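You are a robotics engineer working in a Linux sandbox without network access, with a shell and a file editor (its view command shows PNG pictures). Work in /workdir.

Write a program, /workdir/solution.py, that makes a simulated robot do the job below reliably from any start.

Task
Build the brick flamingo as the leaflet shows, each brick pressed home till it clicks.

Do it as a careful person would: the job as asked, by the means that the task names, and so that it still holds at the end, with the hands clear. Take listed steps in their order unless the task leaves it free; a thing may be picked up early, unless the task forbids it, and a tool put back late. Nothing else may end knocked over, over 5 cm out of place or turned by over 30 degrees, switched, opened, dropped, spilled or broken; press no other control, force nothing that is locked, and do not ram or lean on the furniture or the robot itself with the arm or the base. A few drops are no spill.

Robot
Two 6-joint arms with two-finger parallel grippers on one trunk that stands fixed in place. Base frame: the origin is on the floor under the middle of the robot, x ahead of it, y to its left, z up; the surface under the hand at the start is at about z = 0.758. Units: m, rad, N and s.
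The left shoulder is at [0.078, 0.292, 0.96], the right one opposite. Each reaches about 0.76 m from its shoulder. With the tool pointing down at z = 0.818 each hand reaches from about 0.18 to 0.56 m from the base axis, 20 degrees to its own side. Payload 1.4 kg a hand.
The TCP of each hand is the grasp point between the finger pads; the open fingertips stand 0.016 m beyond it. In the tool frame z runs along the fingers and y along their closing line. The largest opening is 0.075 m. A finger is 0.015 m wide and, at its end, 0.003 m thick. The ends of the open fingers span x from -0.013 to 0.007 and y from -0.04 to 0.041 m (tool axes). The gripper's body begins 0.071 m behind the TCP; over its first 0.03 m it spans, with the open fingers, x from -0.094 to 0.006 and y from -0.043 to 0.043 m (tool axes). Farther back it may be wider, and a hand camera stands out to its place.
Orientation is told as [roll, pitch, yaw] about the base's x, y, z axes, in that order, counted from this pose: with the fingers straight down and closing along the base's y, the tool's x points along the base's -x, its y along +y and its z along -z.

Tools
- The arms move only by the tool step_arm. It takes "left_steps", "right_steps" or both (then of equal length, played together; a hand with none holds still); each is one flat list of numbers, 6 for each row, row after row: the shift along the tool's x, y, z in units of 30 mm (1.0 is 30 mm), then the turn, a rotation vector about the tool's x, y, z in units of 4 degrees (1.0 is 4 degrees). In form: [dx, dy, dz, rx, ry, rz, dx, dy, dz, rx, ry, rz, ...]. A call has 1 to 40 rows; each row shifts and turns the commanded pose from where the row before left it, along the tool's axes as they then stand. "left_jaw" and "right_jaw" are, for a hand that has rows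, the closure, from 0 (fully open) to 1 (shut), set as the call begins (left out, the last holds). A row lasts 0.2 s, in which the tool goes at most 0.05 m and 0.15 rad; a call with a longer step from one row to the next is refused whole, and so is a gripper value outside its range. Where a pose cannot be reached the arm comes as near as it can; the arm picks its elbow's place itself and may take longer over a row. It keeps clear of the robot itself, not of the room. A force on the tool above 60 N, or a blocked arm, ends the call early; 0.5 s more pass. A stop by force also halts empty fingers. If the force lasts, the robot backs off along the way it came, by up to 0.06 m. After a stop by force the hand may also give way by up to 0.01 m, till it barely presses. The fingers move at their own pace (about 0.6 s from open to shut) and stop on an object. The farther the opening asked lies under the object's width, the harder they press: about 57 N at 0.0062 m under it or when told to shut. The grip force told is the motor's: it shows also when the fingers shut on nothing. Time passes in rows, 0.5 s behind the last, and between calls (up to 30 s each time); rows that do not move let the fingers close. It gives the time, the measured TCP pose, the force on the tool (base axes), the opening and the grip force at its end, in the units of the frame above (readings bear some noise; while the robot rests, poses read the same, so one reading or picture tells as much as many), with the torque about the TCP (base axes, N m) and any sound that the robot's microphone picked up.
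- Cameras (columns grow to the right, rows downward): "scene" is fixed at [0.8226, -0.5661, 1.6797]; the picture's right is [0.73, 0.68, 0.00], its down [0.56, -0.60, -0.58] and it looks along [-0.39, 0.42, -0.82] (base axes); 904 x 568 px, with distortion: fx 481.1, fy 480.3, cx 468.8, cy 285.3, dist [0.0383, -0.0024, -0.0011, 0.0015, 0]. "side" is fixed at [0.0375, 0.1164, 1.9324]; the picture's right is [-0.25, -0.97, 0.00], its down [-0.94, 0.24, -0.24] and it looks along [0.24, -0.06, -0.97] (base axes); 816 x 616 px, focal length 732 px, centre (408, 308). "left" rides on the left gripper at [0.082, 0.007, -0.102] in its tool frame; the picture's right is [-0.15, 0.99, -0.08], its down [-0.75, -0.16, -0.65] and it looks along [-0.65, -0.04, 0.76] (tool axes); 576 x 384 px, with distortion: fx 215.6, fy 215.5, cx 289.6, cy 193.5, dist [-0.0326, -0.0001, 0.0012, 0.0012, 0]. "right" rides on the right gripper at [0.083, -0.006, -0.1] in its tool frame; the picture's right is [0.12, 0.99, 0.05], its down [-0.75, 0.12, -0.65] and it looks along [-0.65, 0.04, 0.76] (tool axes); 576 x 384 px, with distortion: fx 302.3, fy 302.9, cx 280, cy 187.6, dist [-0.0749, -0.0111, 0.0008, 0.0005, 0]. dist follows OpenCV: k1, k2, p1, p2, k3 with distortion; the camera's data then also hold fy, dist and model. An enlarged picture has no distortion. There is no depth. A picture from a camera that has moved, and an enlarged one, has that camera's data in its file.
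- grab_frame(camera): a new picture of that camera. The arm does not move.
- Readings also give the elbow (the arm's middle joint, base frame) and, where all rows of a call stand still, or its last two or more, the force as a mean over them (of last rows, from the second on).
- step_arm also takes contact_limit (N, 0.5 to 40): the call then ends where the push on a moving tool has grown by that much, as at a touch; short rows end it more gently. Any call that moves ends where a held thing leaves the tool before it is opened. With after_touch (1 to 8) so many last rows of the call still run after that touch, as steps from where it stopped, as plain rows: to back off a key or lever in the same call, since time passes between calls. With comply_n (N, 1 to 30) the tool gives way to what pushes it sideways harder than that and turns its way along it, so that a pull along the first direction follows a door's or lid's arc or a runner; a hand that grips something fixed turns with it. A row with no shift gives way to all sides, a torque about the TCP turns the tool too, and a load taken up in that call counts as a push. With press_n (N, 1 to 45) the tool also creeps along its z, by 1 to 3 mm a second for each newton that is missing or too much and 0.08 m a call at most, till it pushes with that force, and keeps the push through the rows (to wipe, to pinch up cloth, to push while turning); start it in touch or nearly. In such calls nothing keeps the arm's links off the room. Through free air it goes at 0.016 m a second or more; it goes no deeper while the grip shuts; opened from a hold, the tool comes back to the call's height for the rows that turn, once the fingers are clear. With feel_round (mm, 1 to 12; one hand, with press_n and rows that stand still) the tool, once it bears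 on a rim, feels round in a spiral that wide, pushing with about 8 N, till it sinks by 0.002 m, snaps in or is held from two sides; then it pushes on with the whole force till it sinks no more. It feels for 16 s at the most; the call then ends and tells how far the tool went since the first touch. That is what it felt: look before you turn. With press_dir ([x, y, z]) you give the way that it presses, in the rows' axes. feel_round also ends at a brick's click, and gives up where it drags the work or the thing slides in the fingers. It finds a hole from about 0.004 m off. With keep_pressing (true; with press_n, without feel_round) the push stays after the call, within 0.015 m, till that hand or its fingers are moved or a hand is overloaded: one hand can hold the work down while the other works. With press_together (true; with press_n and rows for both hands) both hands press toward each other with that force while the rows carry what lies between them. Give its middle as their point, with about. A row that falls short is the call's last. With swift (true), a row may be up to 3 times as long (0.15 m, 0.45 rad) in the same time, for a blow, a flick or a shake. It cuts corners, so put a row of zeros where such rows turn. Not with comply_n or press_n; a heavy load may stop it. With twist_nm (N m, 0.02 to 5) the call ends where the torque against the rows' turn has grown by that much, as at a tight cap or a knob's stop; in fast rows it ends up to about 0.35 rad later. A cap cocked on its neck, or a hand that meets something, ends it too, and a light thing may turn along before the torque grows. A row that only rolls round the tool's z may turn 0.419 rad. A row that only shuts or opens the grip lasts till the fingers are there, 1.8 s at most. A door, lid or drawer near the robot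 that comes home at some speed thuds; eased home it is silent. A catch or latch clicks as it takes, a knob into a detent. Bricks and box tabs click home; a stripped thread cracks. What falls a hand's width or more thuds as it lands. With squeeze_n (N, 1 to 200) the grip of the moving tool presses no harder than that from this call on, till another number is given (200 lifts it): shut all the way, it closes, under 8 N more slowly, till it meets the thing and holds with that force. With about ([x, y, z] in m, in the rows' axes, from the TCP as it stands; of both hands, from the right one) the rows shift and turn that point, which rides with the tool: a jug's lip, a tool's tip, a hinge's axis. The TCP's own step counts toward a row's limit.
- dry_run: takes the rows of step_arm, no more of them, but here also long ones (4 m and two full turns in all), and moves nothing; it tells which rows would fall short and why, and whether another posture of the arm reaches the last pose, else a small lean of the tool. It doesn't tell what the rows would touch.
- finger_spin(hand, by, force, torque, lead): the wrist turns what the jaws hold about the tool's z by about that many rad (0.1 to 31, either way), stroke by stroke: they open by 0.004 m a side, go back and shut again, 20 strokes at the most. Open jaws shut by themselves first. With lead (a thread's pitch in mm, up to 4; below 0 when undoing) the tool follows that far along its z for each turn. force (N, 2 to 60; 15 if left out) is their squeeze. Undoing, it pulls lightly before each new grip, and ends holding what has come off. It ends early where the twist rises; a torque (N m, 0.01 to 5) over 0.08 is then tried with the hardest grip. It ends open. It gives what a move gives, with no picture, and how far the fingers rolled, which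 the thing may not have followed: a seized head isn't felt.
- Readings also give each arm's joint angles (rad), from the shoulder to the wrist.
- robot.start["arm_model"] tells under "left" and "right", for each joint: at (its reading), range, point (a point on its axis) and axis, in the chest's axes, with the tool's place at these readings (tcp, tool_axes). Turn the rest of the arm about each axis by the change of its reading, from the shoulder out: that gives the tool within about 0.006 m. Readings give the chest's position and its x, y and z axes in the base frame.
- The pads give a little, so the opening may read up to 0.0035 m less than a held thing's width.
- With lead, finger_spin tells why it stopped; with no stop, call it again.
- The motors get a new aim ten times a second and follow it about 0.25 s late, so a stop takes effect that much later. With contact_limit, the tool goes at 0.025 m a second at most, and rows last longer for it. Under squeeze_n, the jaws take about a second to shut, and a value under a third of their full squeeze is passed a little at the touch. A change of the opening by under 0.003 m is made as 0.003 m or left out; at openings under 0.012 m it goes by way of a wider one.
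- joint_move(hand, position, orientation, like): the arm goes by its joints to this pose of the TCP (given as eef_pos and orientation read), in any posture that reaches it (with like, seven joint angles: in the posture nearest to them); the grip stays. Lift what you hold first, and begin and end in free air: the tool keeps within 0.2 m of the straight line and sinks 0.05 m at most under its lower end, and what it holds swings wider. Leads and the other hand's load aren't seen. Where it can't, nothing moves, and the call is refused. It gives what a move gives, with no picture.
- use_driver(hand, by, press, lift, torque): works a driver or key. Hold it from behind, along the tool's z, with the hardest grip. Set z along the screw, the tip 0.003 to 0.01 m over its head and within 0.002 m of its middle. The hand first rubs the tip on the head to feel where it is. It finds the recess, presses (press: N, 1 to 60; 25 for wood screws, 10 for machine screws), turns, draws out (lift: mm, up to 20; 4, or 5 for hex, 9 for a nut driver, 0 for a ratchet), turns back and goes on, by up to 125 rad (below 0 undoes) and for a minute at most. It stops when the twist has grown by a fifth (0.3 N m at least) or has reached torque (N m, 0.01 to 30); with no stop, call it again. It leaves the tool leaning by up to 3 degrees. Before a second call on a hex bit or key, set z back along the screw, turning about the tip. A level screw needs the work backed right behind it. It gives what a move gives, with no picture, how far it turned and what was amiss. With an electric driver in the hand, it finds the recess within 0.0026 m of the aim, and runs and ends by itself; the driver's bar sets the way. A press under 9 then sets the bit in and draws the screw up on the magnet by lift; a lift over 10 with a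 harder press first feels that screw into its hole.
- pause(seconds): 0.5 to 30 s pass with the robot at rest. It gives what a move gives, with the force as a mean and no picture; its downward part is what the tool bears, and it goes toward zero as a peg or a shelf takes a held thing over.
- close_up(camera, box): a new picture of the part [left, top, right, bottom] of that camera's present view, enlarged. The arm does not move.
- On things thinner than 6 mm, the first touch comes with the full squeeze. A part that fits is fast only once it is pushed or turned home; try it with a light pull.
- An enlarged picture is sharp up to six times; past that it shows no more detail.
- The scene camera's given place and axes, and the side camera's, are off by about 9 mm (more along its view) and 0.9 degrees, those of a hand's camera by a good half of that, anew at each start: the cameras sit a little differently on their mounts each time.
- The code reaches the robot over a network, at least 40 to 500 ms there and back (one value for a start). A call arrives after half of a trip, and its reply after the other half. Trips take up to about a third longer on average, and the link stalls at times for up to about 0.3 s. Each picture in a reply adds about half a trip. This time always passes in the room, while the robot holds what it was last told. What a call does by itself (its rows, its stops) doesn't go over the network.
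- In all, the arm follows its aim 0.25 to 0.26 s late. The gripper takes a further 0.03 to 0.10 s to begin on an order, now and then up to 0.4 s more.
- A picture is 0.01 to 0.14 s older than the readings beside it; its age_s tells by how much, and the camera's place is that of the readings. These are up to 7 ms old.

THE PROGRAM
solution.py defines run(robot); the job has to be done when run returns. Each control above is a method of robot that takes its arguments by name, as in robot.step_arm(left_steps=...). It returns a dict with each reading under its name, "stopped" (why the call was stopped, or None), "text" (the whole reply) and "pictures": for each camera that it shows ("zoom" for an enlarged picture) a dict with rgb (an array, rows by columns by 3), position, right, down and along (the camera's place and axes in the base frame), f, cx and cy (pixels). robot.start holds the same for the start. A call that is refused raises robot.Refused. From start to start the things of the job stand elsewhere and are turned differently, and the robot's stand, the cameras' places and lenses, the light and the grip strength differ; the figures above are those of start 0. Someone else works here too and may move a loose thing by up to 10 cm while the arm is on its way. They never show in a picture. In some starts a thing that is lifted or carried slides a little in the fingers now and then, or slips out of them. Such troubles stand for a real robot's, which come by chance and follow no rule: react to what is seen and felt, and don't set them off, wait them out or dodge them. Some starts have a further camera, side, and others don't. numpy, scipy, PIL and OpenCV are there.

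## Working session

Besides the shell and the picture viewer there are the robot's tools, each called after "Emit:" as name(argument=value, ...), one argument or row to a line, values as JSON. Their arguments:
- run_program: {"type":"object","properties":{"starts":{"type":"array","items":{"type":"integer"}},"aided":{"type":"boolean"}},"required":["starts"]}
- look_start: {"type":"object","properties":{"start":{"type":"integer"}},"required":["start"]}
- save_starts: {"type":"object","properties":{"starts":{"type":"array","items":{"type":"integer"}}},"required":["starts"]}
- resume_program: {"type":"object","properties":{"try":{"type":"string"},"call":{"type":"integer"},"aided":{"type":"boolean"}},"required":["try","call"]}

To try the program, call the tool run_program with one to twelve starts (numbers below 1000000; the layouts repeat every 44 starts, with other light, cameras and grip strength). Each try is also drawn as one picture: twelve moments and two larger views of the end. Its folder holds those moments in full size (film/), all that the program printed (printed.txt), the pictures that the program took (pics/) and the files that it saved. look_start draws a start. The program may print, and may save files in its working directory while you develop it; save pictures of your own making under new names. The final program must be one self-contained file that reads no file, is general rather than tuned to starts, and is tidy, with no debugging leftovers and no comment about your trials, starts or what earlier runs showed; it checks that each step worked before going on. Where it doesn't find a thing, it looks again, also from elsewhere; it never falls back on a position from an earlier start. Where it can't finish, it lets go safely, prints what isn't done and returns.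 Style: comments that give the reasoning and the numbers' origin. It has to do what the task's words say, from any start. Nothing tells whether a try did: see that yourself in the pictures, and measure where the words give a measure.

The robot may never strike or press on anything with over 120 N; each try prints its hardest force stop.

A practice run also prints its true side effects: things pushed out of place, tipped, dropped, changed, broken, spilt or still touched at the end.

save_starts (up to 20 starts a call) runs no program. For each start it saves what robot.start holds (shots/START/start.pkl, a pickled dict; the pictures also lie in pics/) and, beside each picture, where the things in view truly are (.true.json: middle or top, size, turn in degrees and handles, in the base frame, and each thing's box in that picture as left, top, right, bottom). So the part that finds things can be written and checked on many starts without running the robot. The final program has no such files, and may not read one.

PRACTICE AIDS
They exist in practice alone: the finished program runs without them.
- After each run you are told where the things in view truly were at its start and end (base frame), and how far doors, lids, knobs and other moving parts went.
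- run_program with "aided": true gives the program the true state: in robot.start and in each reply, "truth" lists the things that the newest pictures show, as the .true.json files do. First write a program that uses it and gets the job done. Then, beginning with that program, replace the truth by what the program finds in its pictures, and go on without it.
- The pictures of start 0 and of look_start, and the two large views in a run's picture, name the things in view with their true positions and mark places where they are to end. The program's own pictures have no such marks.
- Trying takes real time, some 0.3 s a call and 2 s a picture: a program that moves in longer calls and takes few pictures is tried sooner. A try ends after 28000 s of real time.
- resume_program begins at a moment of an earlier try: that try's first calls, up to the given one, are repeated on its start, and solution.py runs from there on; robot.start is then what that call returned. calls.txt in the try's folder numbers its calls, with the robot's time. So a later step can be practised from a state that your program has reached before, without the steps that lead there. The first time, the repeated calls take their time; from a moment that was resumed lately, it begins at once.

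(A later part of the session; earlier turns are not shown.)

View /workdir/view/m1.jpg

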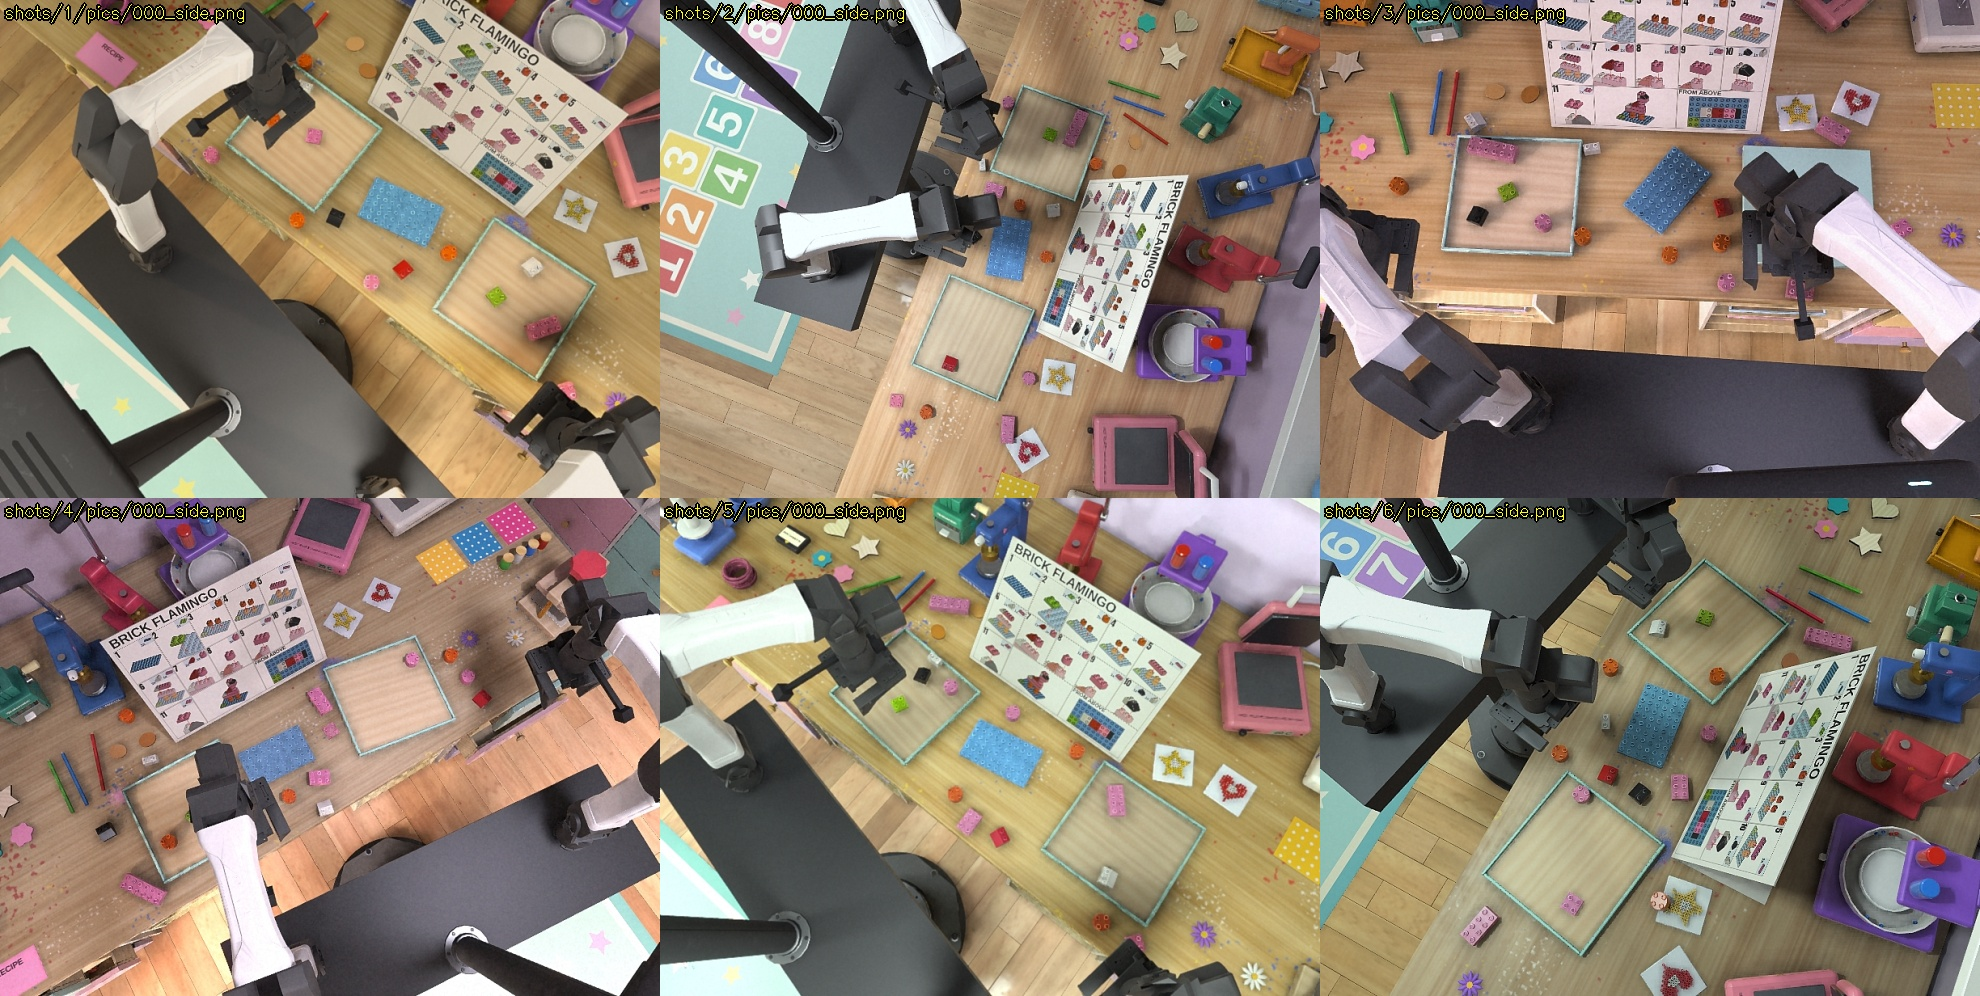

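View /workdir/view/m2.jpg

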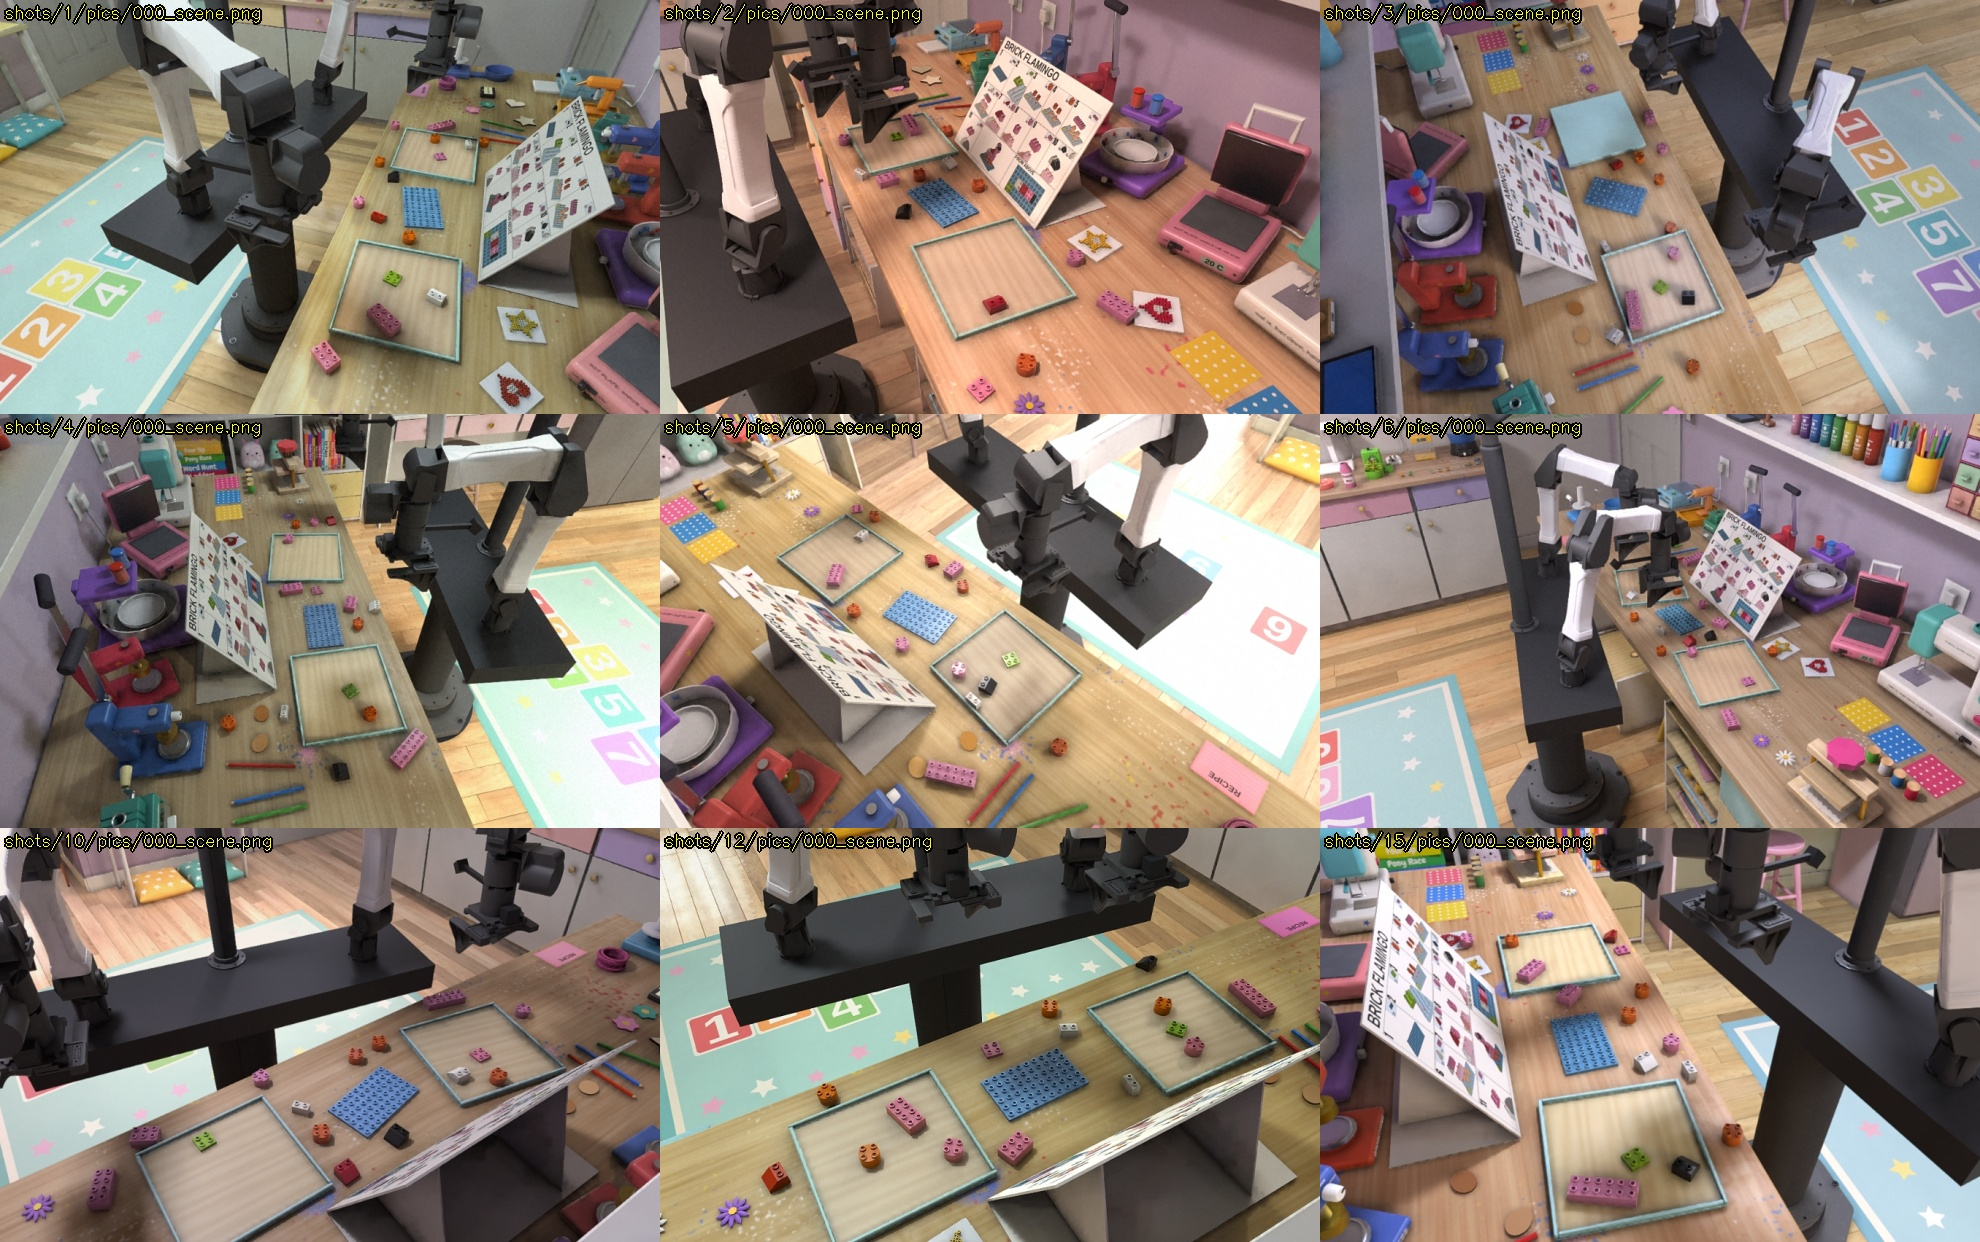

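Emit:
save_starts(
  starts=[20,21,22,23,24,25,26,27,28,29,30,31,32,33,44,45,46,47,48,49],
)

```text
shots/20: start.pkl, pics/000_scene.true.json, pics/000_right.true.json, pics/000_left.true.json, pics/000_side.true.json
shots/21: start.pkl, pics/000_scene.true.json, pics/000_right.true.json, pics/000_left.true.json, pics/000_side.true.json
shots/22: start.pkl, pics/000_scene.true.json, pics/000_right.true.json, pics/000_left.true.json, pics/000_side.true.json
shots/23: start.pkl, pics/000_scene.true.json, pics/000_right.true.json, pics/000_left.true.json, pics/000_side.true.json
shots/24: start.pkl, pics/000_scene.true.json, pics/000_right.true.json, pics/000_left.true.json, pics/000_side.true.json
shots/25: start.pkl, pics/000_scene.true.json, pics/000_right.true.json, pics/000_left.true.json, pics/000_side.true.json
shots/26: start.pkl, pics/000_scene.true.json, pics/000_right.true.json, pics/000_left.true.json, pics/000_side.true.json
shots/27: start.pkl, pics/000_scene.true.json, pics/000_right.true.json, pics/000_left.true.json, pics/000_side.true.json
shots/28: start.pkl, pics/000_scene.true.json, pics/000_right.true.json, pics/000_left.true.json, pics/000_side.true.json
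shots/29: start.pkl, pics/000_scene.true.json, pics/000_right.true.json, pics/000_left.true.json, pics/000_side.true.json
shots/30: start.pkl, pics/000_scene.true.json, pics/000_right.true.json, pics/000_left.true.json, pics/000_side.true.json
shots/31: start.pkl, pics/000_scene.true.json, pics/000_right.true.json, pics/000_left.true.json, pics/000_side.true.json
shots/32: start.pkl, pics/000_scene.true.json, pics/000_right.true.json, pics/000_left.true.json, pics/000_side.true.json
shots/33: start.pkl, pics/000_scene.true.json, pics/000_right.true.json, pics/000_left.true.json, pics/000_side.true.json
shots/44: start.pkl, pics/000_scene.true.json, pics/000_right.true.json, pics/000_left.true.json, pics/000_side.true.json
shots/45: start.pkl, pics/000_scene.true.json, pics/000_right.true.json, pics/000_left.true.json, pics/000_side.true.json
shots/46: start.pkl, pics/000_scene.true.json, pics/000_right.true.json, pics/000_left.true.json, pics/000_side.true.json
shots/47: start.pkl, pics/000_scene.true.json, pics/000_right.true.json, pics/000_left.true.json, pics/000_side.true.json
shots/48: start.pkl, pics/000_scene.true.json, pics/000_right.true.json, pics/000_left.true.json, pics/000_side.true.json
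shots/49: start.pkl, pics/000_scene.true.json, pics/000_right.true.json, pics/000_left.true.json, pics/000_side.true.json
```

Emit:
save_starts(
  starts=[88,89,90,91,92,93,1006,1012,1013,1014,1015,1016,1017,1018,1019,1020,1021,1022,1023,1024],
)

```text
shots/88: start.pkl, pics/000_scene.true.json, pics/000_right.true.json, pics/000_left.true.json, pics/000_side.true.json
shots/89: start.pkl, pics/000_scene.true.json, pics/000_right.true.json, pics/000_left.true.json, pics/000_side.true.json
shots/90: start.pkl, pics/000_scene.true.json, pics/000_right.true.json, pics/000_left.true.json, pics/000_side.true.json
shots/91: start.pkl, pics/000_scene.true.json, pics/000_right.true.json, pics/000_left.true.json, pics/000_side.true.json
shots/92: start.pkl, pics/000_scene.true.json, pics/000_right.true.json, pics/000_left.true.json, pics/000_side.true.json
shots/93: start.pkl, pics/000_scene.true.json, pics/000_right.true.json, pics/000_left.true.json, pics/000_side.true.json
shots/1006: start.pkl, pics/000_scene.true.json, pics/000_right.true.json, pics/000_left.true.json, pics/000_side.true.json
shots/1012: start.pkl, pics/000_scene.true.json, pics/000_right.true.json, pics/000_left.true.json, pics/000_side.true.json
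shots/1013: start.pkl, pics/000_scene.true.json, pics/000_right.true.json, pics/000_left.true.json, pics/000_side.true.json
shots/1014: start.pkl, pics/000_scene.true.json, pics/000_right.true.json, pics/000_left.true.json, pics/000_side.true.json
shots/1015: start.pkl, pics/000_scene.true.json, pics/000_right.true.json, pics/000_left.true.json, pics/000_side.true.json
shots/1016: start.pkl, pics/000_scene.true.json, pics/000_right.true.json, pics/000_left.true.json, pics/000_side.true.json
shots/1017: start.pkl, pics/000_scene.true.json, pics/000_right.true.json, pics/000_left.true.json, pics/000_side.true.json
shots/1018: start.pkl, pics/000_scene.true.json, pics/000_right.true.json, pics/000_left.true.json, pics/000_side.true.json
shots/1019: start.pkl, pics/000_scene.true.json, pics/000_right.true.json, pics/000_left.true.json, pics/000_side.true.json
shots/1020: start.pkl, pics/000_scene.true.json, pics/000_right.true.json, pics/000_left.true.json, pics/000_side.true.json
shots/1021: start.pkl, pics/000_scene.true.json, pics/000_right.true.json, pics/000_left.true.json, pics/000_side.true.json
shots/1022: start.pkl, pics/000_scene.true.json, pics/000_right.true.json, pics/000_left.true.json, pics/000_side.true.json
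shots/1023: start.pkl, pics/000_scene.true.json, pics/000_right.true.json, pics/000_left.true.json, pics/000_side.true.json
shots/1024: start.pkl, pics/000_scene.true.json, pics/000_right.true.json, pics/000_left.true.json, pics/000_side.true.json
```

```bash
cd /workdir && pip list 2>/dev/null | head -50; which gcc g++ cc; df -h . | tail -1; cat > dev/shots.py <<'EOF'
import pickle, json, glob, os, numpy as np
def starts(): return sorted(int(s) for s in os.listdir('/workdir/shots'))
def truth(s):
    things={}
    for f in glob.glob(f'/workdir/shots/{s}/pics/*.true.json'):
        for t in json.load(open(f))['things']:
            things[(t['name'],tuple(t['centre']))]=t
    return list(things.values())
def load(s): return pickle.load(open(f'/workdir/shots/{s}/start.pkl','rb'))
EOF
cat > /tmp/a.py <<'EOF'
import sys; sys.path.insert(0,'dev')
from shots import *
import cv2
B={'L':np.array([.06,.3]),'R':np.array([.06,-.3])}
im=np.full((1000,1800,3),255,np.uint8)
def P(x,y): return (int(900-y*1000),int(950-x*1000))
for b in B.values():
    cv2.circle(im,P(*b),533,(200,200,200),1); cv2.circle(im,P(*b),4,(0,0,0),-1)
sizes=set()
for s in starts():
    T=truth(s); d=load(s)
    pl=[t for t in T if 'base' in t['name']][0]
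    c=np.array(pl['centre'][:2])
    br=[t for t in T if 'base' not in t['name']]
    r=sorted([min(np.linalg.norm(np.array(t['centre'][:2])-b) for b in B.values()) for t in br])
    for t in T: sizes.add((t['name'],tuple(t['size'])))
    dm=min(np.linalg.norm(np.array(a['centre'][:2])-b['centre'][:2]) for a in br for b in br if a is not b)
    print(s,len(T),'side' in d['pictures'],pl['centre'],pl['yaw'],pl['foot_top_z'],'rL %.2f rR %.2f'%tuple(np.linalg.norm(c-b) for b in B.values()),'brick r',np.round([r[0]]+r[-3:],2),'dmin %.3f'%dm,[(t['name'][:16],t['tilt']) for t in br if t['tilt']>0], sorted(set(round(t['foot_top_z'][0]-pl['foot_top_z'][0],3) for t in br)))
    cv2.circle(im,P(*c),6,(255,0,0),-1)
    for t in br: cv2.circle(im,P(*t['centre'][:2]),3,(0,0,255),-1)
cv2.imwrite('view/m1.jpg',cv2.resize(im,None,fx=.6,fy=.6,interpolation=cv2.INTER_AREA))
print(sorted(sizes))
EOF
python3 /tmp/a.py
```

```text
/dev/vda        252G  1.9G   80G   3% /
0 16 True [0.419, -0.063, 0.763] -77.0 [0.758, 0.768] rL 0.51 rR 0.43 brick r [0.18 0.43 0.48 0.55] dmin 0.059 [] [0.0, 0.005]
1 16 True [0.488, 0.045, 0.762] -69.0 [0.757, 0.768] rL 0.50 rR 0.55 brick r [0.25 0.49 0.53 0.54] dmin 0.061 [] [0.0, 0.005]
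2 16 True [0.463, -0.126, 0.762] -84.0 [0.757, 0.767] rL 0.59 rR 0.44 brick r [0.3  0.57 0.58 0.59] dmin 0.067 [('pink two-by-four', 4)] [0.0, 0.005]
3 16 True [0.493, 0.104, 0.762] -35.0 [0.756, 0.767] rL 0.48 rR 0.59 brick r [0.29 0.52 0.58 0.59] dmin 0.073 [('pink two-by-four', 4)] [0.0, 0.005]
4 16 True [0.49, 0.187, 0.761] -87.0 [0.756, 0.767] rL 0.44 rR 0.65 brick r [0.32 0.57 0.58 0.69] dmin 0.063 [] [0.0, 0.005]
5 16 True [0.492, 0.032, 0.765] -70.0 [0.759, 0.77] rL 0.51 rR 0.54 brick r [0.34 0.56 0.6  0.6 ] dmin 0.048 [] [0.0, 0.005]
6 16 True [0.458, 0.025, 0.766] -74.0 [0.761, 0.771] rL 0.48 rR 0.51 brick r [0.29 0.57 0.58 0.62] dmin 0.064 [('orange round bri', 18), ('pink two-by-six ', 3)] [0.0, 0.005]
7 16 True [0.456, 0.06, 0.771] -91.0 [0.765, 0.776] rL 0.46 rR 0.54 brick r [0.25 0.57 0.58 0.6 ] dmin 0.092 [('pink two-by-six ', 6)] [0.0, 0.005]
8 16 True [0.542, 0.07, 0.759] -80.0 [0.754, 0.765] rL 0.53 rR 0.61 brick r [0.3  0.53 0.54 0.6 ] dmin 0.059 [('orange round bri', 24)] [-0.001, 0.0, 0.005]
9 16 True [0.412, 0.054, 0.767] -94.0 [0.762, 0.772] rL 0.43 rR 0.50 brick r [0.18 0.43 0.47 0.48] dmin 0.051 [] [0.0, 0.005]
10 16 True [0.409, 0.158, 0.77] -65.0 [0.765, 0.775] rL 0.38 rR 0.58 brick r [0.2  0.47 0.47 0.55] dmin 0.065 [] [0.0, 0.005]
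11 16 True [0.422, 0.031, 0.768] -104.0 [0.762, 0.773] rL 0.45 rR 0.49 brick r [0.19 0.46 0.48 0.52] dmin 0.051 [] [0.0, 0.005]
12 16 True [0.461, 0.015, 0.759] -82.0 [0.754, 0.764] rL 0.49 rR 0.51 brick r [0.21 0.49 0.5  0.56] dmin 0.056 [] [0.0, 0.005]
13 16 True [0.364, 0.142, 0.768] -91.0 [0.763, 0.773] rL 0.34 rR 0.54 brick r [0.13 0.48 0.51 0.52] dmin 0.079 [('pink two-by-six ', 8)] [0.0, 0.005, 0.007]
14 16 True [0.393, 0.085, 0.756] -96.0 [0.75, 0.761] rL 0.40 rR 0.51 brick r [0.18 0.49 0.5  0.51] dmin 0.067 [] [0.0, 0.005, 0.008]
15 16 True [0.501, -0.11, 0.769] -100.0 [0.764, 0.775] rL 0.60 rR 0.48 brick r [0.25 0.5  0.55 0.61] dmin 0.063 [('pink round brick', 24)] [-0.003, 0.0, 0.005]
16 16 True [0.567, 0.057, 0.763] -96.0 [0.758, 0.768] rL 0.56 rR 0.62 brick r [0.35 0.59 0.6  0.63] dmin 0.051 [] [0.0, 0.005]
17 16 True [0.385, 0.043, 0.775] -63.0 [0.769, 0.78] rL 0.41 rR 0.47 brick r [0.13 0.54 0.54 0.57] dmin 0.067 [] [0.0, 0.005]
18 16 True [0.512, 0.015, 0.763] -81.0 [0.757, 0.768] rL 0.53 rR 0.55 brick r [0.24 0.54 0.59 0.63] dmin 0.065 [] [0.0, 0.005]
19 16 True [0.394, 0.082, 0.76] -82.0 [0.755, 0.765] rL 0.40 rR 0.51 brick r [0.23 0.48 0.49 0.64] dmin 0.062 [] [0.0, 0.005]
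20 16 True [0.522, -0.004, 0.763] -87.0 [0.758, 0.769] rL 0.55 rR 0.55 brick r [0.26 0.58 0.6  0.63] dmin 0.055 [] [0.0, 0.005]
21 16 True [0.45, -0.126, 0.765] -104.0 [0.76, 0.771] rL 0.58 rR 0.43 brick r [0.17 0.49 0.53 0.56] dmin 0.064 [] [0.0, 0.005]
22 16 True [0.455, 0.116, 0.766] -67.0 [0.761, 0.771] rL 0.44 rR 0.57 brick r [0.23 0.53 0.54 0.6 ] dmin 0.075 [] [0.0, 0.005, 0.008]
23 16 True [0.473, 0.114, 0.763] -97.0 [0.758, 0.768] rL 0.45 rR 0.58 brick r [0.25 0.58 0.58 0.58] dmin 0.064 [('pink two-by-six ', 3)] [0.0, 0.005]
24 16 True [0.479, -0.102, 0.758] -95.0 [0.753, 0.763] rL 0.58 rR 0.46 brick r [0.23 0.53 0.58 0.74] dmin 0.060 [] [0.0, 0.005]
25 16 True [0.402, -0.026, 0.76] -100.0 [0.755, 0.765] rL 0.47 rR 0.44 brick r [0.14 0.45 0.47 0.49] dmin 0.066 [('red two-by-two s', 7)] [0.0, 0.005]
26 16 True [0.401, 0.078, 0.773] -96.0 [0.768, 0.778] rL 0.41 rR 0.51 brick r [0.17 0.44 0.49 0.5 ] dmin 0.061 [] [0.0, 0.005]
27 16 True [0.381, 0.082, 0.774] -83.0 [0.769, 0.779] rL 0.39 rR 0.50 brick r [0.19 0.47 0.49 0.49] dmin 0.051 [('orange round bri', 8)] [0.0, 0.005]
28 16 True [0.496, -0.047, 0.758] -91.0 [0.752, 0.763] rL 0.56 rR 0.50 brick r [0.28 0.54 0.57 0.58] dmin 0.056 [] [0.0, 0.005]
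29 16 True [0.402, 0.175, 0.768] -96.0 [0.763, 0.773] rL 0.36 rR 0.59 brick r [0.18 0.49 0.49 0.6 ] dmin 0.060 [] [0.0, 0.005]
30 16 True [0.441, 0.001, 0.768] -109.0 [0.763, 0.773] rL 0.48 rR 0.49 brick r [0.21 0.56 0.56 0.66] dmin 0.063 [('red two-by-two s', 8)] [0.0, 0.005]
31 16 True [0.415, 0.169, 0.756] -76.0 [0.75, 0.761] rL 0.38 rR 0.59 brick r [0.24 0.52 0.54 0.61] dmin 0.067 [('red two-by-two s', 8)] [0.0, 0.005]
32 16 True [0.54, 0.061, 0.769] -99.0 [0.764, 0.775] rL 0.54 rR 0.60 brick r [0.26 0.55 0.56 0.67] dmin 0.057 [] [0.0, 0.005]
33 16 True [0.513, 0.038, 0.763] -71.0 [0.758, 0.768] rL 0.52 rR 0.57 brick r [0.29 0.62 0.62 0.66] dmin 0.082 [] [0.0, 0.005]
44 16 True [0.419, -0.063, 0.763] -77.0 [0.758, 0.768] rL 0.51 rR 0.43 brick r [0.18 0.43 0.48 0.55] dmin 0.059 [] [0.0, 0.005]
45 16 True [0.488, 0.045, 0.762] -69.0 [0.757, 0.768] rL 0.50 rR 0.55 brick r [0.25 0.49 0.53 0.54] dmin 0.063 [] [0.0, 0.005]
46 16 True [0.463, -0.126, 0.762] -84.0 [0.757, 0.767] rL 0.59 rR 0.44 brick r [0.29 0.57 0.58 0.59] dmin 0.067 [('pink two-by-four', 4)] [0.0, 0.005]
47 16 True [0.493, 0.104, 0.762] -35.0 [0.756, 0.767] rL 0.48 rR 0.59 brick r [0.29 0.52 0.58 0.59] dmin 0.073 [('pink two-by-four', 4)] [0.0, 0.005]
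48 16 True [0.49, 0.187, 0.761] -87.0 [0.756, 0.767] rL 0.44 rR 0.65 brick r [0.32 0.57 0.58 0.69] dmin 0.063 [] [0.0, 0.005]
49 16 True [0.492, 0.032, 0.765] -70.0 [0.759, 0.77] rL 0.51 rR 0.54 brick r [0.34 0.56 0.6  0.6 ] dmin 0.048 [] [0.0, 0.005]
88 16 True [0.419, -0.063, 0.763] -77.0 [0.758, 0.768] rL 0.51 rR 0.43 brick r [0.18 0.43 0.48 0.55] dmin 0.059 [] [0.0, 0.005]
89 16 True [0.488, 0.045, 0.762] -69.0 [0.757, 0.768] rL 0.50 rR 0.55 brick r [0.25 0.49 0.53 0.54] dmin 0.061 [] [0.0, 0.005]
90 16 True [0.463, -0.126, 0.762] -84.0 [0.757, 0.767] rL 0.59 rR 0.44 brick r [0.3  0.57 0.58 0.59] dmin 0.067 [('pink two-by-four', 4)] [0.0, 0.005]
91 16 True [0.493, 0.104, 0.762] -35.0 [0.756, 0.767] rL 0.48 rR 0.59 brick r [0.29 0.52 0.58 0.59] dmin 0.073 [('pink two-by-four', 4)] [0.0, 0.005]
92 16 True [0.49, 0.186, 0.761] -87.0 [0.756, 0.767] rL 0.44 rR 0.65 brick r [0.32 0.57 0.58 0.69] dmin 0.063 [] [0.0, 0.005]
93 16 True [0.492, 0.032, 0.765] -70.0 [0.759, 0.77] rL 0.51 rR 0.54 brick r [0.34 0.56 0.6  0.6 ] dmin 0.048 [] [0.0, 0.005]
1006 16 True [0.432, -0.013, 0.763] -85.0 [0.757, 0.768] rL 0.49 rR 0.47 brick r [0.19 0.5  0.51 0.59] dmin 0.060 [('pink two-by-two ', 21)] [0.0, 0.005]
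1012 16 True [0.419, -0.063, 0.763] -77.0 [0.758, 0.768] rL 0.51 rR 0.43 brick r [0.18 0.43 0.48 0.55] dmin 0.059 [] [0.0, 0.005]
1013 16 True [0.488, 0.045, 0.762] -69.0 [0.757, 0.768] rL 0.50 rR 0.55 brick r [0.25 0.49 0.53 0.54] dmin 0.060 [] [0.0, 0.005]
1014 16 True [0.463, -0.126, 0.762] -84.0 [0.757, 0.767] rL 0.59 rR 0.44 brick r [0.29 0.57 0.58 0.59] dmin 0.067 [('pink two-by-four', 4)] [0.0, 0.005]
1015 16 True [0.493, 0.104, 0.762] -35.0 [0.756, 0.767] rL 0.48 rR 0.59 brick r [0.29 0.52 0.58 0.59] dmin 0.073 [('pink two-by-four', 4)] [0.0, 0.005]
1016 16 True [0.49, 0.186, 0.761] -87.0 [0.756, 0.767] rL 0.44 rR 0.65 brick r [0.32 0.57 0.58 0.69] dmin 0.063 [] [0.0, 0.005]
1017 16 True [0.492, 0.032, 0.765] -70.0 [0.759, 0.77] rL 0.51 rR 0.54 brick r [0.34 0.56 0.6  0.6 ] dmin 0.048 [] [0.0, 0.005]
1018 16 True [0.458, 0.025, 0.766] -74.0 [0.761, 0.771] rL 0.48 rR 0.51 brick r [0.29 0.57 0.58 0.62] dmin 0.064 [('orange round bri', 17), ('pink two-by-six ', 3)] [0.0, 0.005]
1019 16 True [0.456, 0.06, 0.771] -91.0 [0.765, 0.776] rL 0.46 rR 0.54 brick r [0.25 0.57 0.58 0.6 ] dmin 0.092 [('pink two-by-six ', 7)] [0.0, 0.005]
1020 16 True [0.542, 0.07, 0.759] -80.0 [0.754, 0.765] rL 0.53 rR 0.61 brick r [0.3  0.53 0.54 0.6 ] dmin 0.059 [('orange round bri', 24)] [-0.001, 0.0, 0.005]
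1021 16 True [0.412, 0.054, 0.767] -94.0 [0.762, 0.772] rL 0.43 rR 0.50 brick r [0.18 0.43 0.47 0.48] dmin 0.051 [] [0.0, 0.005]
1022 16 True [0.409, 0.158, 0.77] -65.0 [0.765, 0.775] rL 0.38 rR 0.58 brick r [0.2  0.47 0.47 0.55] dmin 0.065 [] [0.0, 0.005]
1023 16 True [0.422, 0.031, 0.768] -104.0 [0.762, 0.773] rL 0.45 rR 0.49 brick r [0.19 0.46 0.48 0.52] dmin 0.051 [] [0.0, 0.005]
1024 16 True [0.461, 0.015, 0.759] -82.0 [0.754, 0.764] rL 0.49 rR 0.51 brick r [0.21 0.49 0.5  0.56] dmin 0.056 [] [0.0, 0.005]
[('black two-by-two sloped brick', (0.032, 0.032, 0.023)), ('light blue base plate', (0.16, 0.096, 0.011)), ('light green two-by-two building plate', (0.032, 0.032, 0.011)), ('orange round brick', (0.032, 0.032, 0.023)), ('pink round brick', (0.032, 0.032, 0.023)), ('pink two-by-four brick', (0.064, 0.032, 0.023)), ('pink two-by-six brick', (0.096, 0.032, 0.023)), ('pink two-by-three brick', (0.048, 0.032, 0.023)), ('pink two-by-two building plate', (0.032, 0.032, 0.011)), ('red two-by-two sloped brick', (0.032, 0.032, 0.023)), ('white one-by-two brick', (0.032, 0.016, 0.023)), ('white two-by-two sloped brick', (0.032, 0.032, 0.023))]which: no gcc in (/usr/local/sbin:/usr/local/bin:/usr/sbin:/usr/bin:/sbin:/bin)
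which: no g++ in (/usr/local/sbin:/usr/local/bin:/usr/sbin:/usr/bin:/sbin:/bin)
which: no cc in (/usr/local/sbin:/usr/local/bin:/usr/sbin:/usr/bin:/sbin:/bin)
```

View /workdir/view/m1.jpg

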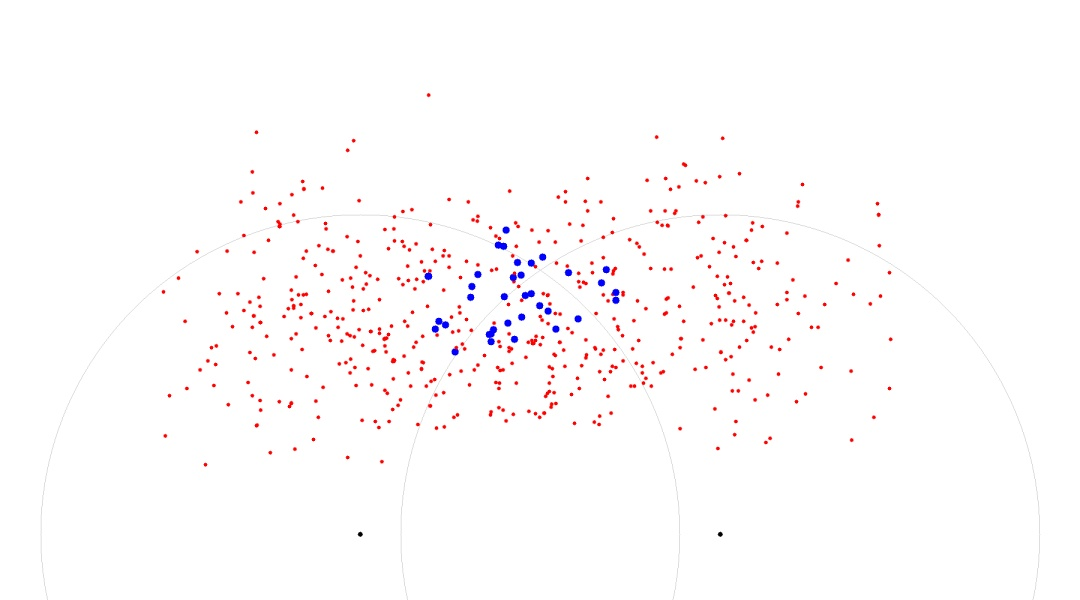

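```bash
cd /workdir && cat > solution.py <<'EOF'
import numpy as np, pickle, os, time, sys
from scipy.spatial.transform import Rotation as Rot
R0=np.diag([-1.,1,-1])
def pose(r,h):
    T=np.eye(4); T[:3,3]=r[h+'_eef_pos']; T[:3,:3]=Rot.from_euler('xyz',r[h+'_orientation']).as_matrix()@R0; return T
def rows(A,B,n):
    out=[]; prev=A
    rv=Rot.from_matrix(A[:3,:3].T@B[:3,:3]).as_rotvec()
    for i in range(1,n+1):
        T=np.eye(4); T[:3,3]=A[:3,3]+(B[:3,3]-A[:3,3])*i/n; T[:3,:3]=A[:3,:3]@Rot.from_rotvec(rv*i/n).as_matrix()
        D=np.linalg.inv(prev)@T; prev=T
        out+=list(D[:3,3]/.03)+list(np.degrees(Rot.from_matrix(D[:3,:3]).as_rotvec())/4)
    return [float(x) for x in out]
def run(robot):
    print(os.getcwd(), os.cpu_count(), sys.version)
    h='right'
    C=pose(robot.start,h)
    def go(T,n,**k):
        nonlocal C
        t=time.time()
        r=robot.step_arm(**{h+'_steps':rows(C,T,n)},**k); C=T.copy()
        M=pose(r,h)
        print('t %.1f real %.2f'%(r['time_s'],time.time()-t),'cmd',np.round(C[:3,3]*1000,1),'err',np.round((M[:3,3]-C[:3,3])*1000,1),np.round(np.degrees(Rot.from_matrix(M[:3,:3]@C[:3,:3].T).as_rotvec()),2),r[h+'_wrist_force'],r[h+'_joint angles'],r['stopped'])
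        return r
    T=np.eye(4); T[:3,:3]=R0; T[:3,3]=[.29,-.113,.84]
    r=go(T,12); print(r['text']); print({k:v for k,v in r.items() if k not in('text',)})
    r=go(T,1); r=go(T,3)
    for ax in range(3):
        for d in [1,1,1,1,1,1,-1,-1,-1,-1,-1,-1]:
            T[ax,3]+=d*.001; go(T,1)
    t=time.time()
    r=robot.grab_frame(camera=h); print(r['text'],r.keys(),time.time()-t); print({k:v for k,v in r['pictures'][h].items() if k!='rgb'})
    t=time.time()
    r=robot.close_up(camera=h,box=[144,20,432,212]); print(r['text'],r.keys(),time.time()-t); print({k:v for k,v in r['pictures']['zoom'].items() if k!='rgb'})
    go(T,1,right_jaw=.58)
    r=robot.grab_frame(camera=h)
    go(T,1,right_jaw=1)
    r=robot.grab_frame(camera=h)
    robot.close_up(camera='scene',box=[340,160,540,290])
    robot.close_up(camera='side',box=[420,200,640,400])
    T2=T.copy(); T2[:3,3]=[.7,-.1,.8]
    r=robot.dry_run(right_steps=rows(T,T2,10)); print(r)
    r=robot.joint_move(hand=h,position=[.33,-.2,.9],orientation=[0,0,-0.9]); print(r['text'])
    robot.close_up(camera='scene',box=[300,130,560,330])
    r=robot.joint_move(hand=h,position=[.33,-.2,.9],orientation=[0,0,0.7]); print(r['text'])
    robot.close_up(camera='scene',box=[300,130,560,330])
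EOF
```

```text
(no output)
```

Emit:
run_program(
  starts=[0],
)

```text
start 0: the program ran to its end; ended at 59 s after 52 calls; force stops 0; side effects: none; picture: runs/005_start0/film.png
truly, at the start (base frame, m): light blue base plate middle [0.419, -0.063, 0.763], turned -77.0 degrees; light green two-by-two building plate middle [0.338, -0.468, 0.768], turned 69.0 degrees; orange round brick middle [0.29, -0.113, 0.769], turned 7.0 degrees; orange round brick middle [0.248, 0.252, 0.769], turned 111.0 degrees; orange round brick middle [0.457, -0.567, 0.769], turned -8.0 degrees; orange round brick middle [0.415, 0.226, 0.774], turned -77.0 degrees; pink two-by-six brick middle [0.486, 0.236, 0.774], turned 86.0 degrees; pink two-by-four brick middle [0.405, -0.463, 0.774], turned 133.0 degrees; white two-by-two sloped brick middle [0.443, -0.395, 0.774], turned 20.0 degrees; pink round brick middle [0.394, 0.407, 0.769], turned 7.0 degrees; red two-by-two sloped brick middle [0.541, -0.565, 0.769], turned -75.0 degrees; pink round brick middle [0.307, -0.185, 0.769], turned 50.0 degrees; pink two-by-three brick middle [0.22, -0.383, 0.769], turned 170.0 degrees; white one-by-two brick middle [0.326, 0.151, 0.774], turned 165.0 degrees; black two-by-two sloped brick middle [0.29, -0.009, 0.769], turned -156.0 degrees; pink two-by-two building plate middle [0.392, 0.172, 0.768], turned 155.0 degrees
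truly, at the end (base frame, m): light blue base plate middle [0.419, -0.063, 0.763], turned -77.0 degrees; light green two-by-two building plate middle [0.338, -0.468, 0.768], turned 69.0 degrees; orange round brick middle [0.29, -0.113, 0.769], turned 7.0 degrees; orange round brick middle [0.248, 0.252, 0.769], turned 111.0 degrees; orange round brick middle [0.457, -0.567, 0.769], turned -8.0 degrees; orange round brick middle [0.415, 0.226, 0.774], turned -77.0 degrees; pink two-by-six brick middle [0.486, 0.236, 0.774], turned 86.0 degrees; pink two-by-four brick middle [0.405, -0.463, 0.774], turned 133.0 degrees; white two-by-two sloped brick middle [0.443, -0.395, 0.774], turned 20.0 degrees; pink round brick middle [0.394, 0.407, 0.769], turned 7.0 degrees; red two-by-two sloped brick middle [0.541, -0.565, 0.769], turned -75.0 degrees; pink round brick middle [0.307, -0.185, 0.769], turned 50.0 degrees; pink two-by-three brick middle [0.22, -0.383, 0.769], turned 170.0 degrees; white one-by-two brick middle [0.326, 0.151, 0.774], turned 165.0 degrees; black two-by-two sloped brick middle [0.29, -0.009, 0.769], turned -156.0 degrees; pink two-by-two building plate middle [0.392, 0.172, 0.768], turned 155.0 degrees
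'text', '1.90 times; it has an f, cx and cy of its own', 'pictures']) 0.6702499389648438
{'position': array([ 0.2088, -0.118 ,  0.9404]), 'right': array([-0.1161,  0.9916, -0.0566]), 'down': array([0.7547, 0.1252, 0.6439]), 'along': array([ 0.6456,  0.0321, -0.763 ]), 'f': 574.9, 'cx': 271.5, 'cy': 336.1, 'age_s': 0.02}
t 50.1 real 0.90 cmd [ 290. -113.  840.] err [-0.7 -0.3 -1.8] [-0.52  0.17  0.  ] [1.3, 1.2, -0.1] [0.602, 0.368, 0.0, 1.974, 0.806, 1.576, 0.602] None
t 52.4 real 0.98 cmd [ 290. -113.  840.] err [-0.8 -0.4 -1.7] [-0.52  0.17  0.  ] [0.5, 1.5, -0.4] [0.602, 0.368, 0.0, 1.974, 0.806, 1.576, 0.602] None
{'stopped': None, 'text': 'right hand would fall short: row 6, 7, 8, 9, 10 (row 6: joint 4 at its end (1 is at the shoulder); short by 0.03 m and 0.0 rad; no clear posture reaches the last pose from here)', 'right hand would fall short': 'row 6, 7, 8, 9, 10 (row 6: joint 4 at its end (1 is at the shoulder); short by 0.03 m and 0.0 rad; no clear posture reaches the last pose from here)', 'pictures': {}}
time_s: 56.3
left_eef_pos: [0.2792, 0.184, 1.0257]
left_orientation: [0.007, -0.002, -0.007]
left_wrist_force: [-0.7, 0.7, -1.2]
left_ft_torque: [-0.01, 0.01, -0.02]
left_finger_gap: 0.075
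left_gripper_force: 0.1
left_joint angles: [0.421, 0.073, 0.0, 1.567, 1.503, 1.58, 0.414]
left_elbow: [0.096, 0.284, 1.2231]
right_eef_pos: [0.327, -0.2012, 0.8943]
right_orientation: [-0.017, 0.003, -0.889]
right_wrist_force: [-3.0, -0.8, -2.1]
right_ft_torque: [-0.05, -0.1, 0.08]
right_finger_gap: 0.0
right_gripper_force: 41.5
right_joint angles: [0.218, 0.185, 0.0, 1.97, 1.004, 1.576, 1.107]
right_elbow: [0.1271, -0.285, 1.219]
chest position: [-0.0001, -0.0001, 0.9599]
chest axes: [[1.0, 0.0, 0.0], [0.0, 1.0, 0.0], [0.0, 0.0, 1.0]]
time_s: 58.6
left_eef_pos: [0.2793, 0.1843, 1.0257]
left_orientation: [0.007, -0.001, -0.005]
left_wrist_force: [-0.1, 0.6, -0.5]
left_ft_torque: [-0.02, -0.02, 0.0]
left_finger_gap: 0.075
left_gripper_force: 0.0
left_joint angles: [0.419, 0.073, 0.0, 1.567, 1.503, 1.58, 0.414]
left_elbow: [0.096, 0.284, 1.2231]
right_eef_pos: [0.3298, -0.2027, 0.9003]
right_orientation: [-0.004, -0.002, 0.684]
right_wrist_force: [-4.2, -1.6, 0.0]
right_ft_torque: [-0.01, -0.05, -0.09]
right_finger_gap: 0.0
right_gripper_force: 40.6
right_joint angles: [0.391, 0.257, 0.0, 1.855, 1.028, 1.574, -0.291]
right_elbow: [0.1399, -0.2672, 1.2149]
chest position: [-0.0001, -0.0001, 0.9599]
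chest axes: [[1.0, 0.0, 0.0], [0.0, 1.0, 0.0], [0.0, 0.0, 1.0]]
```

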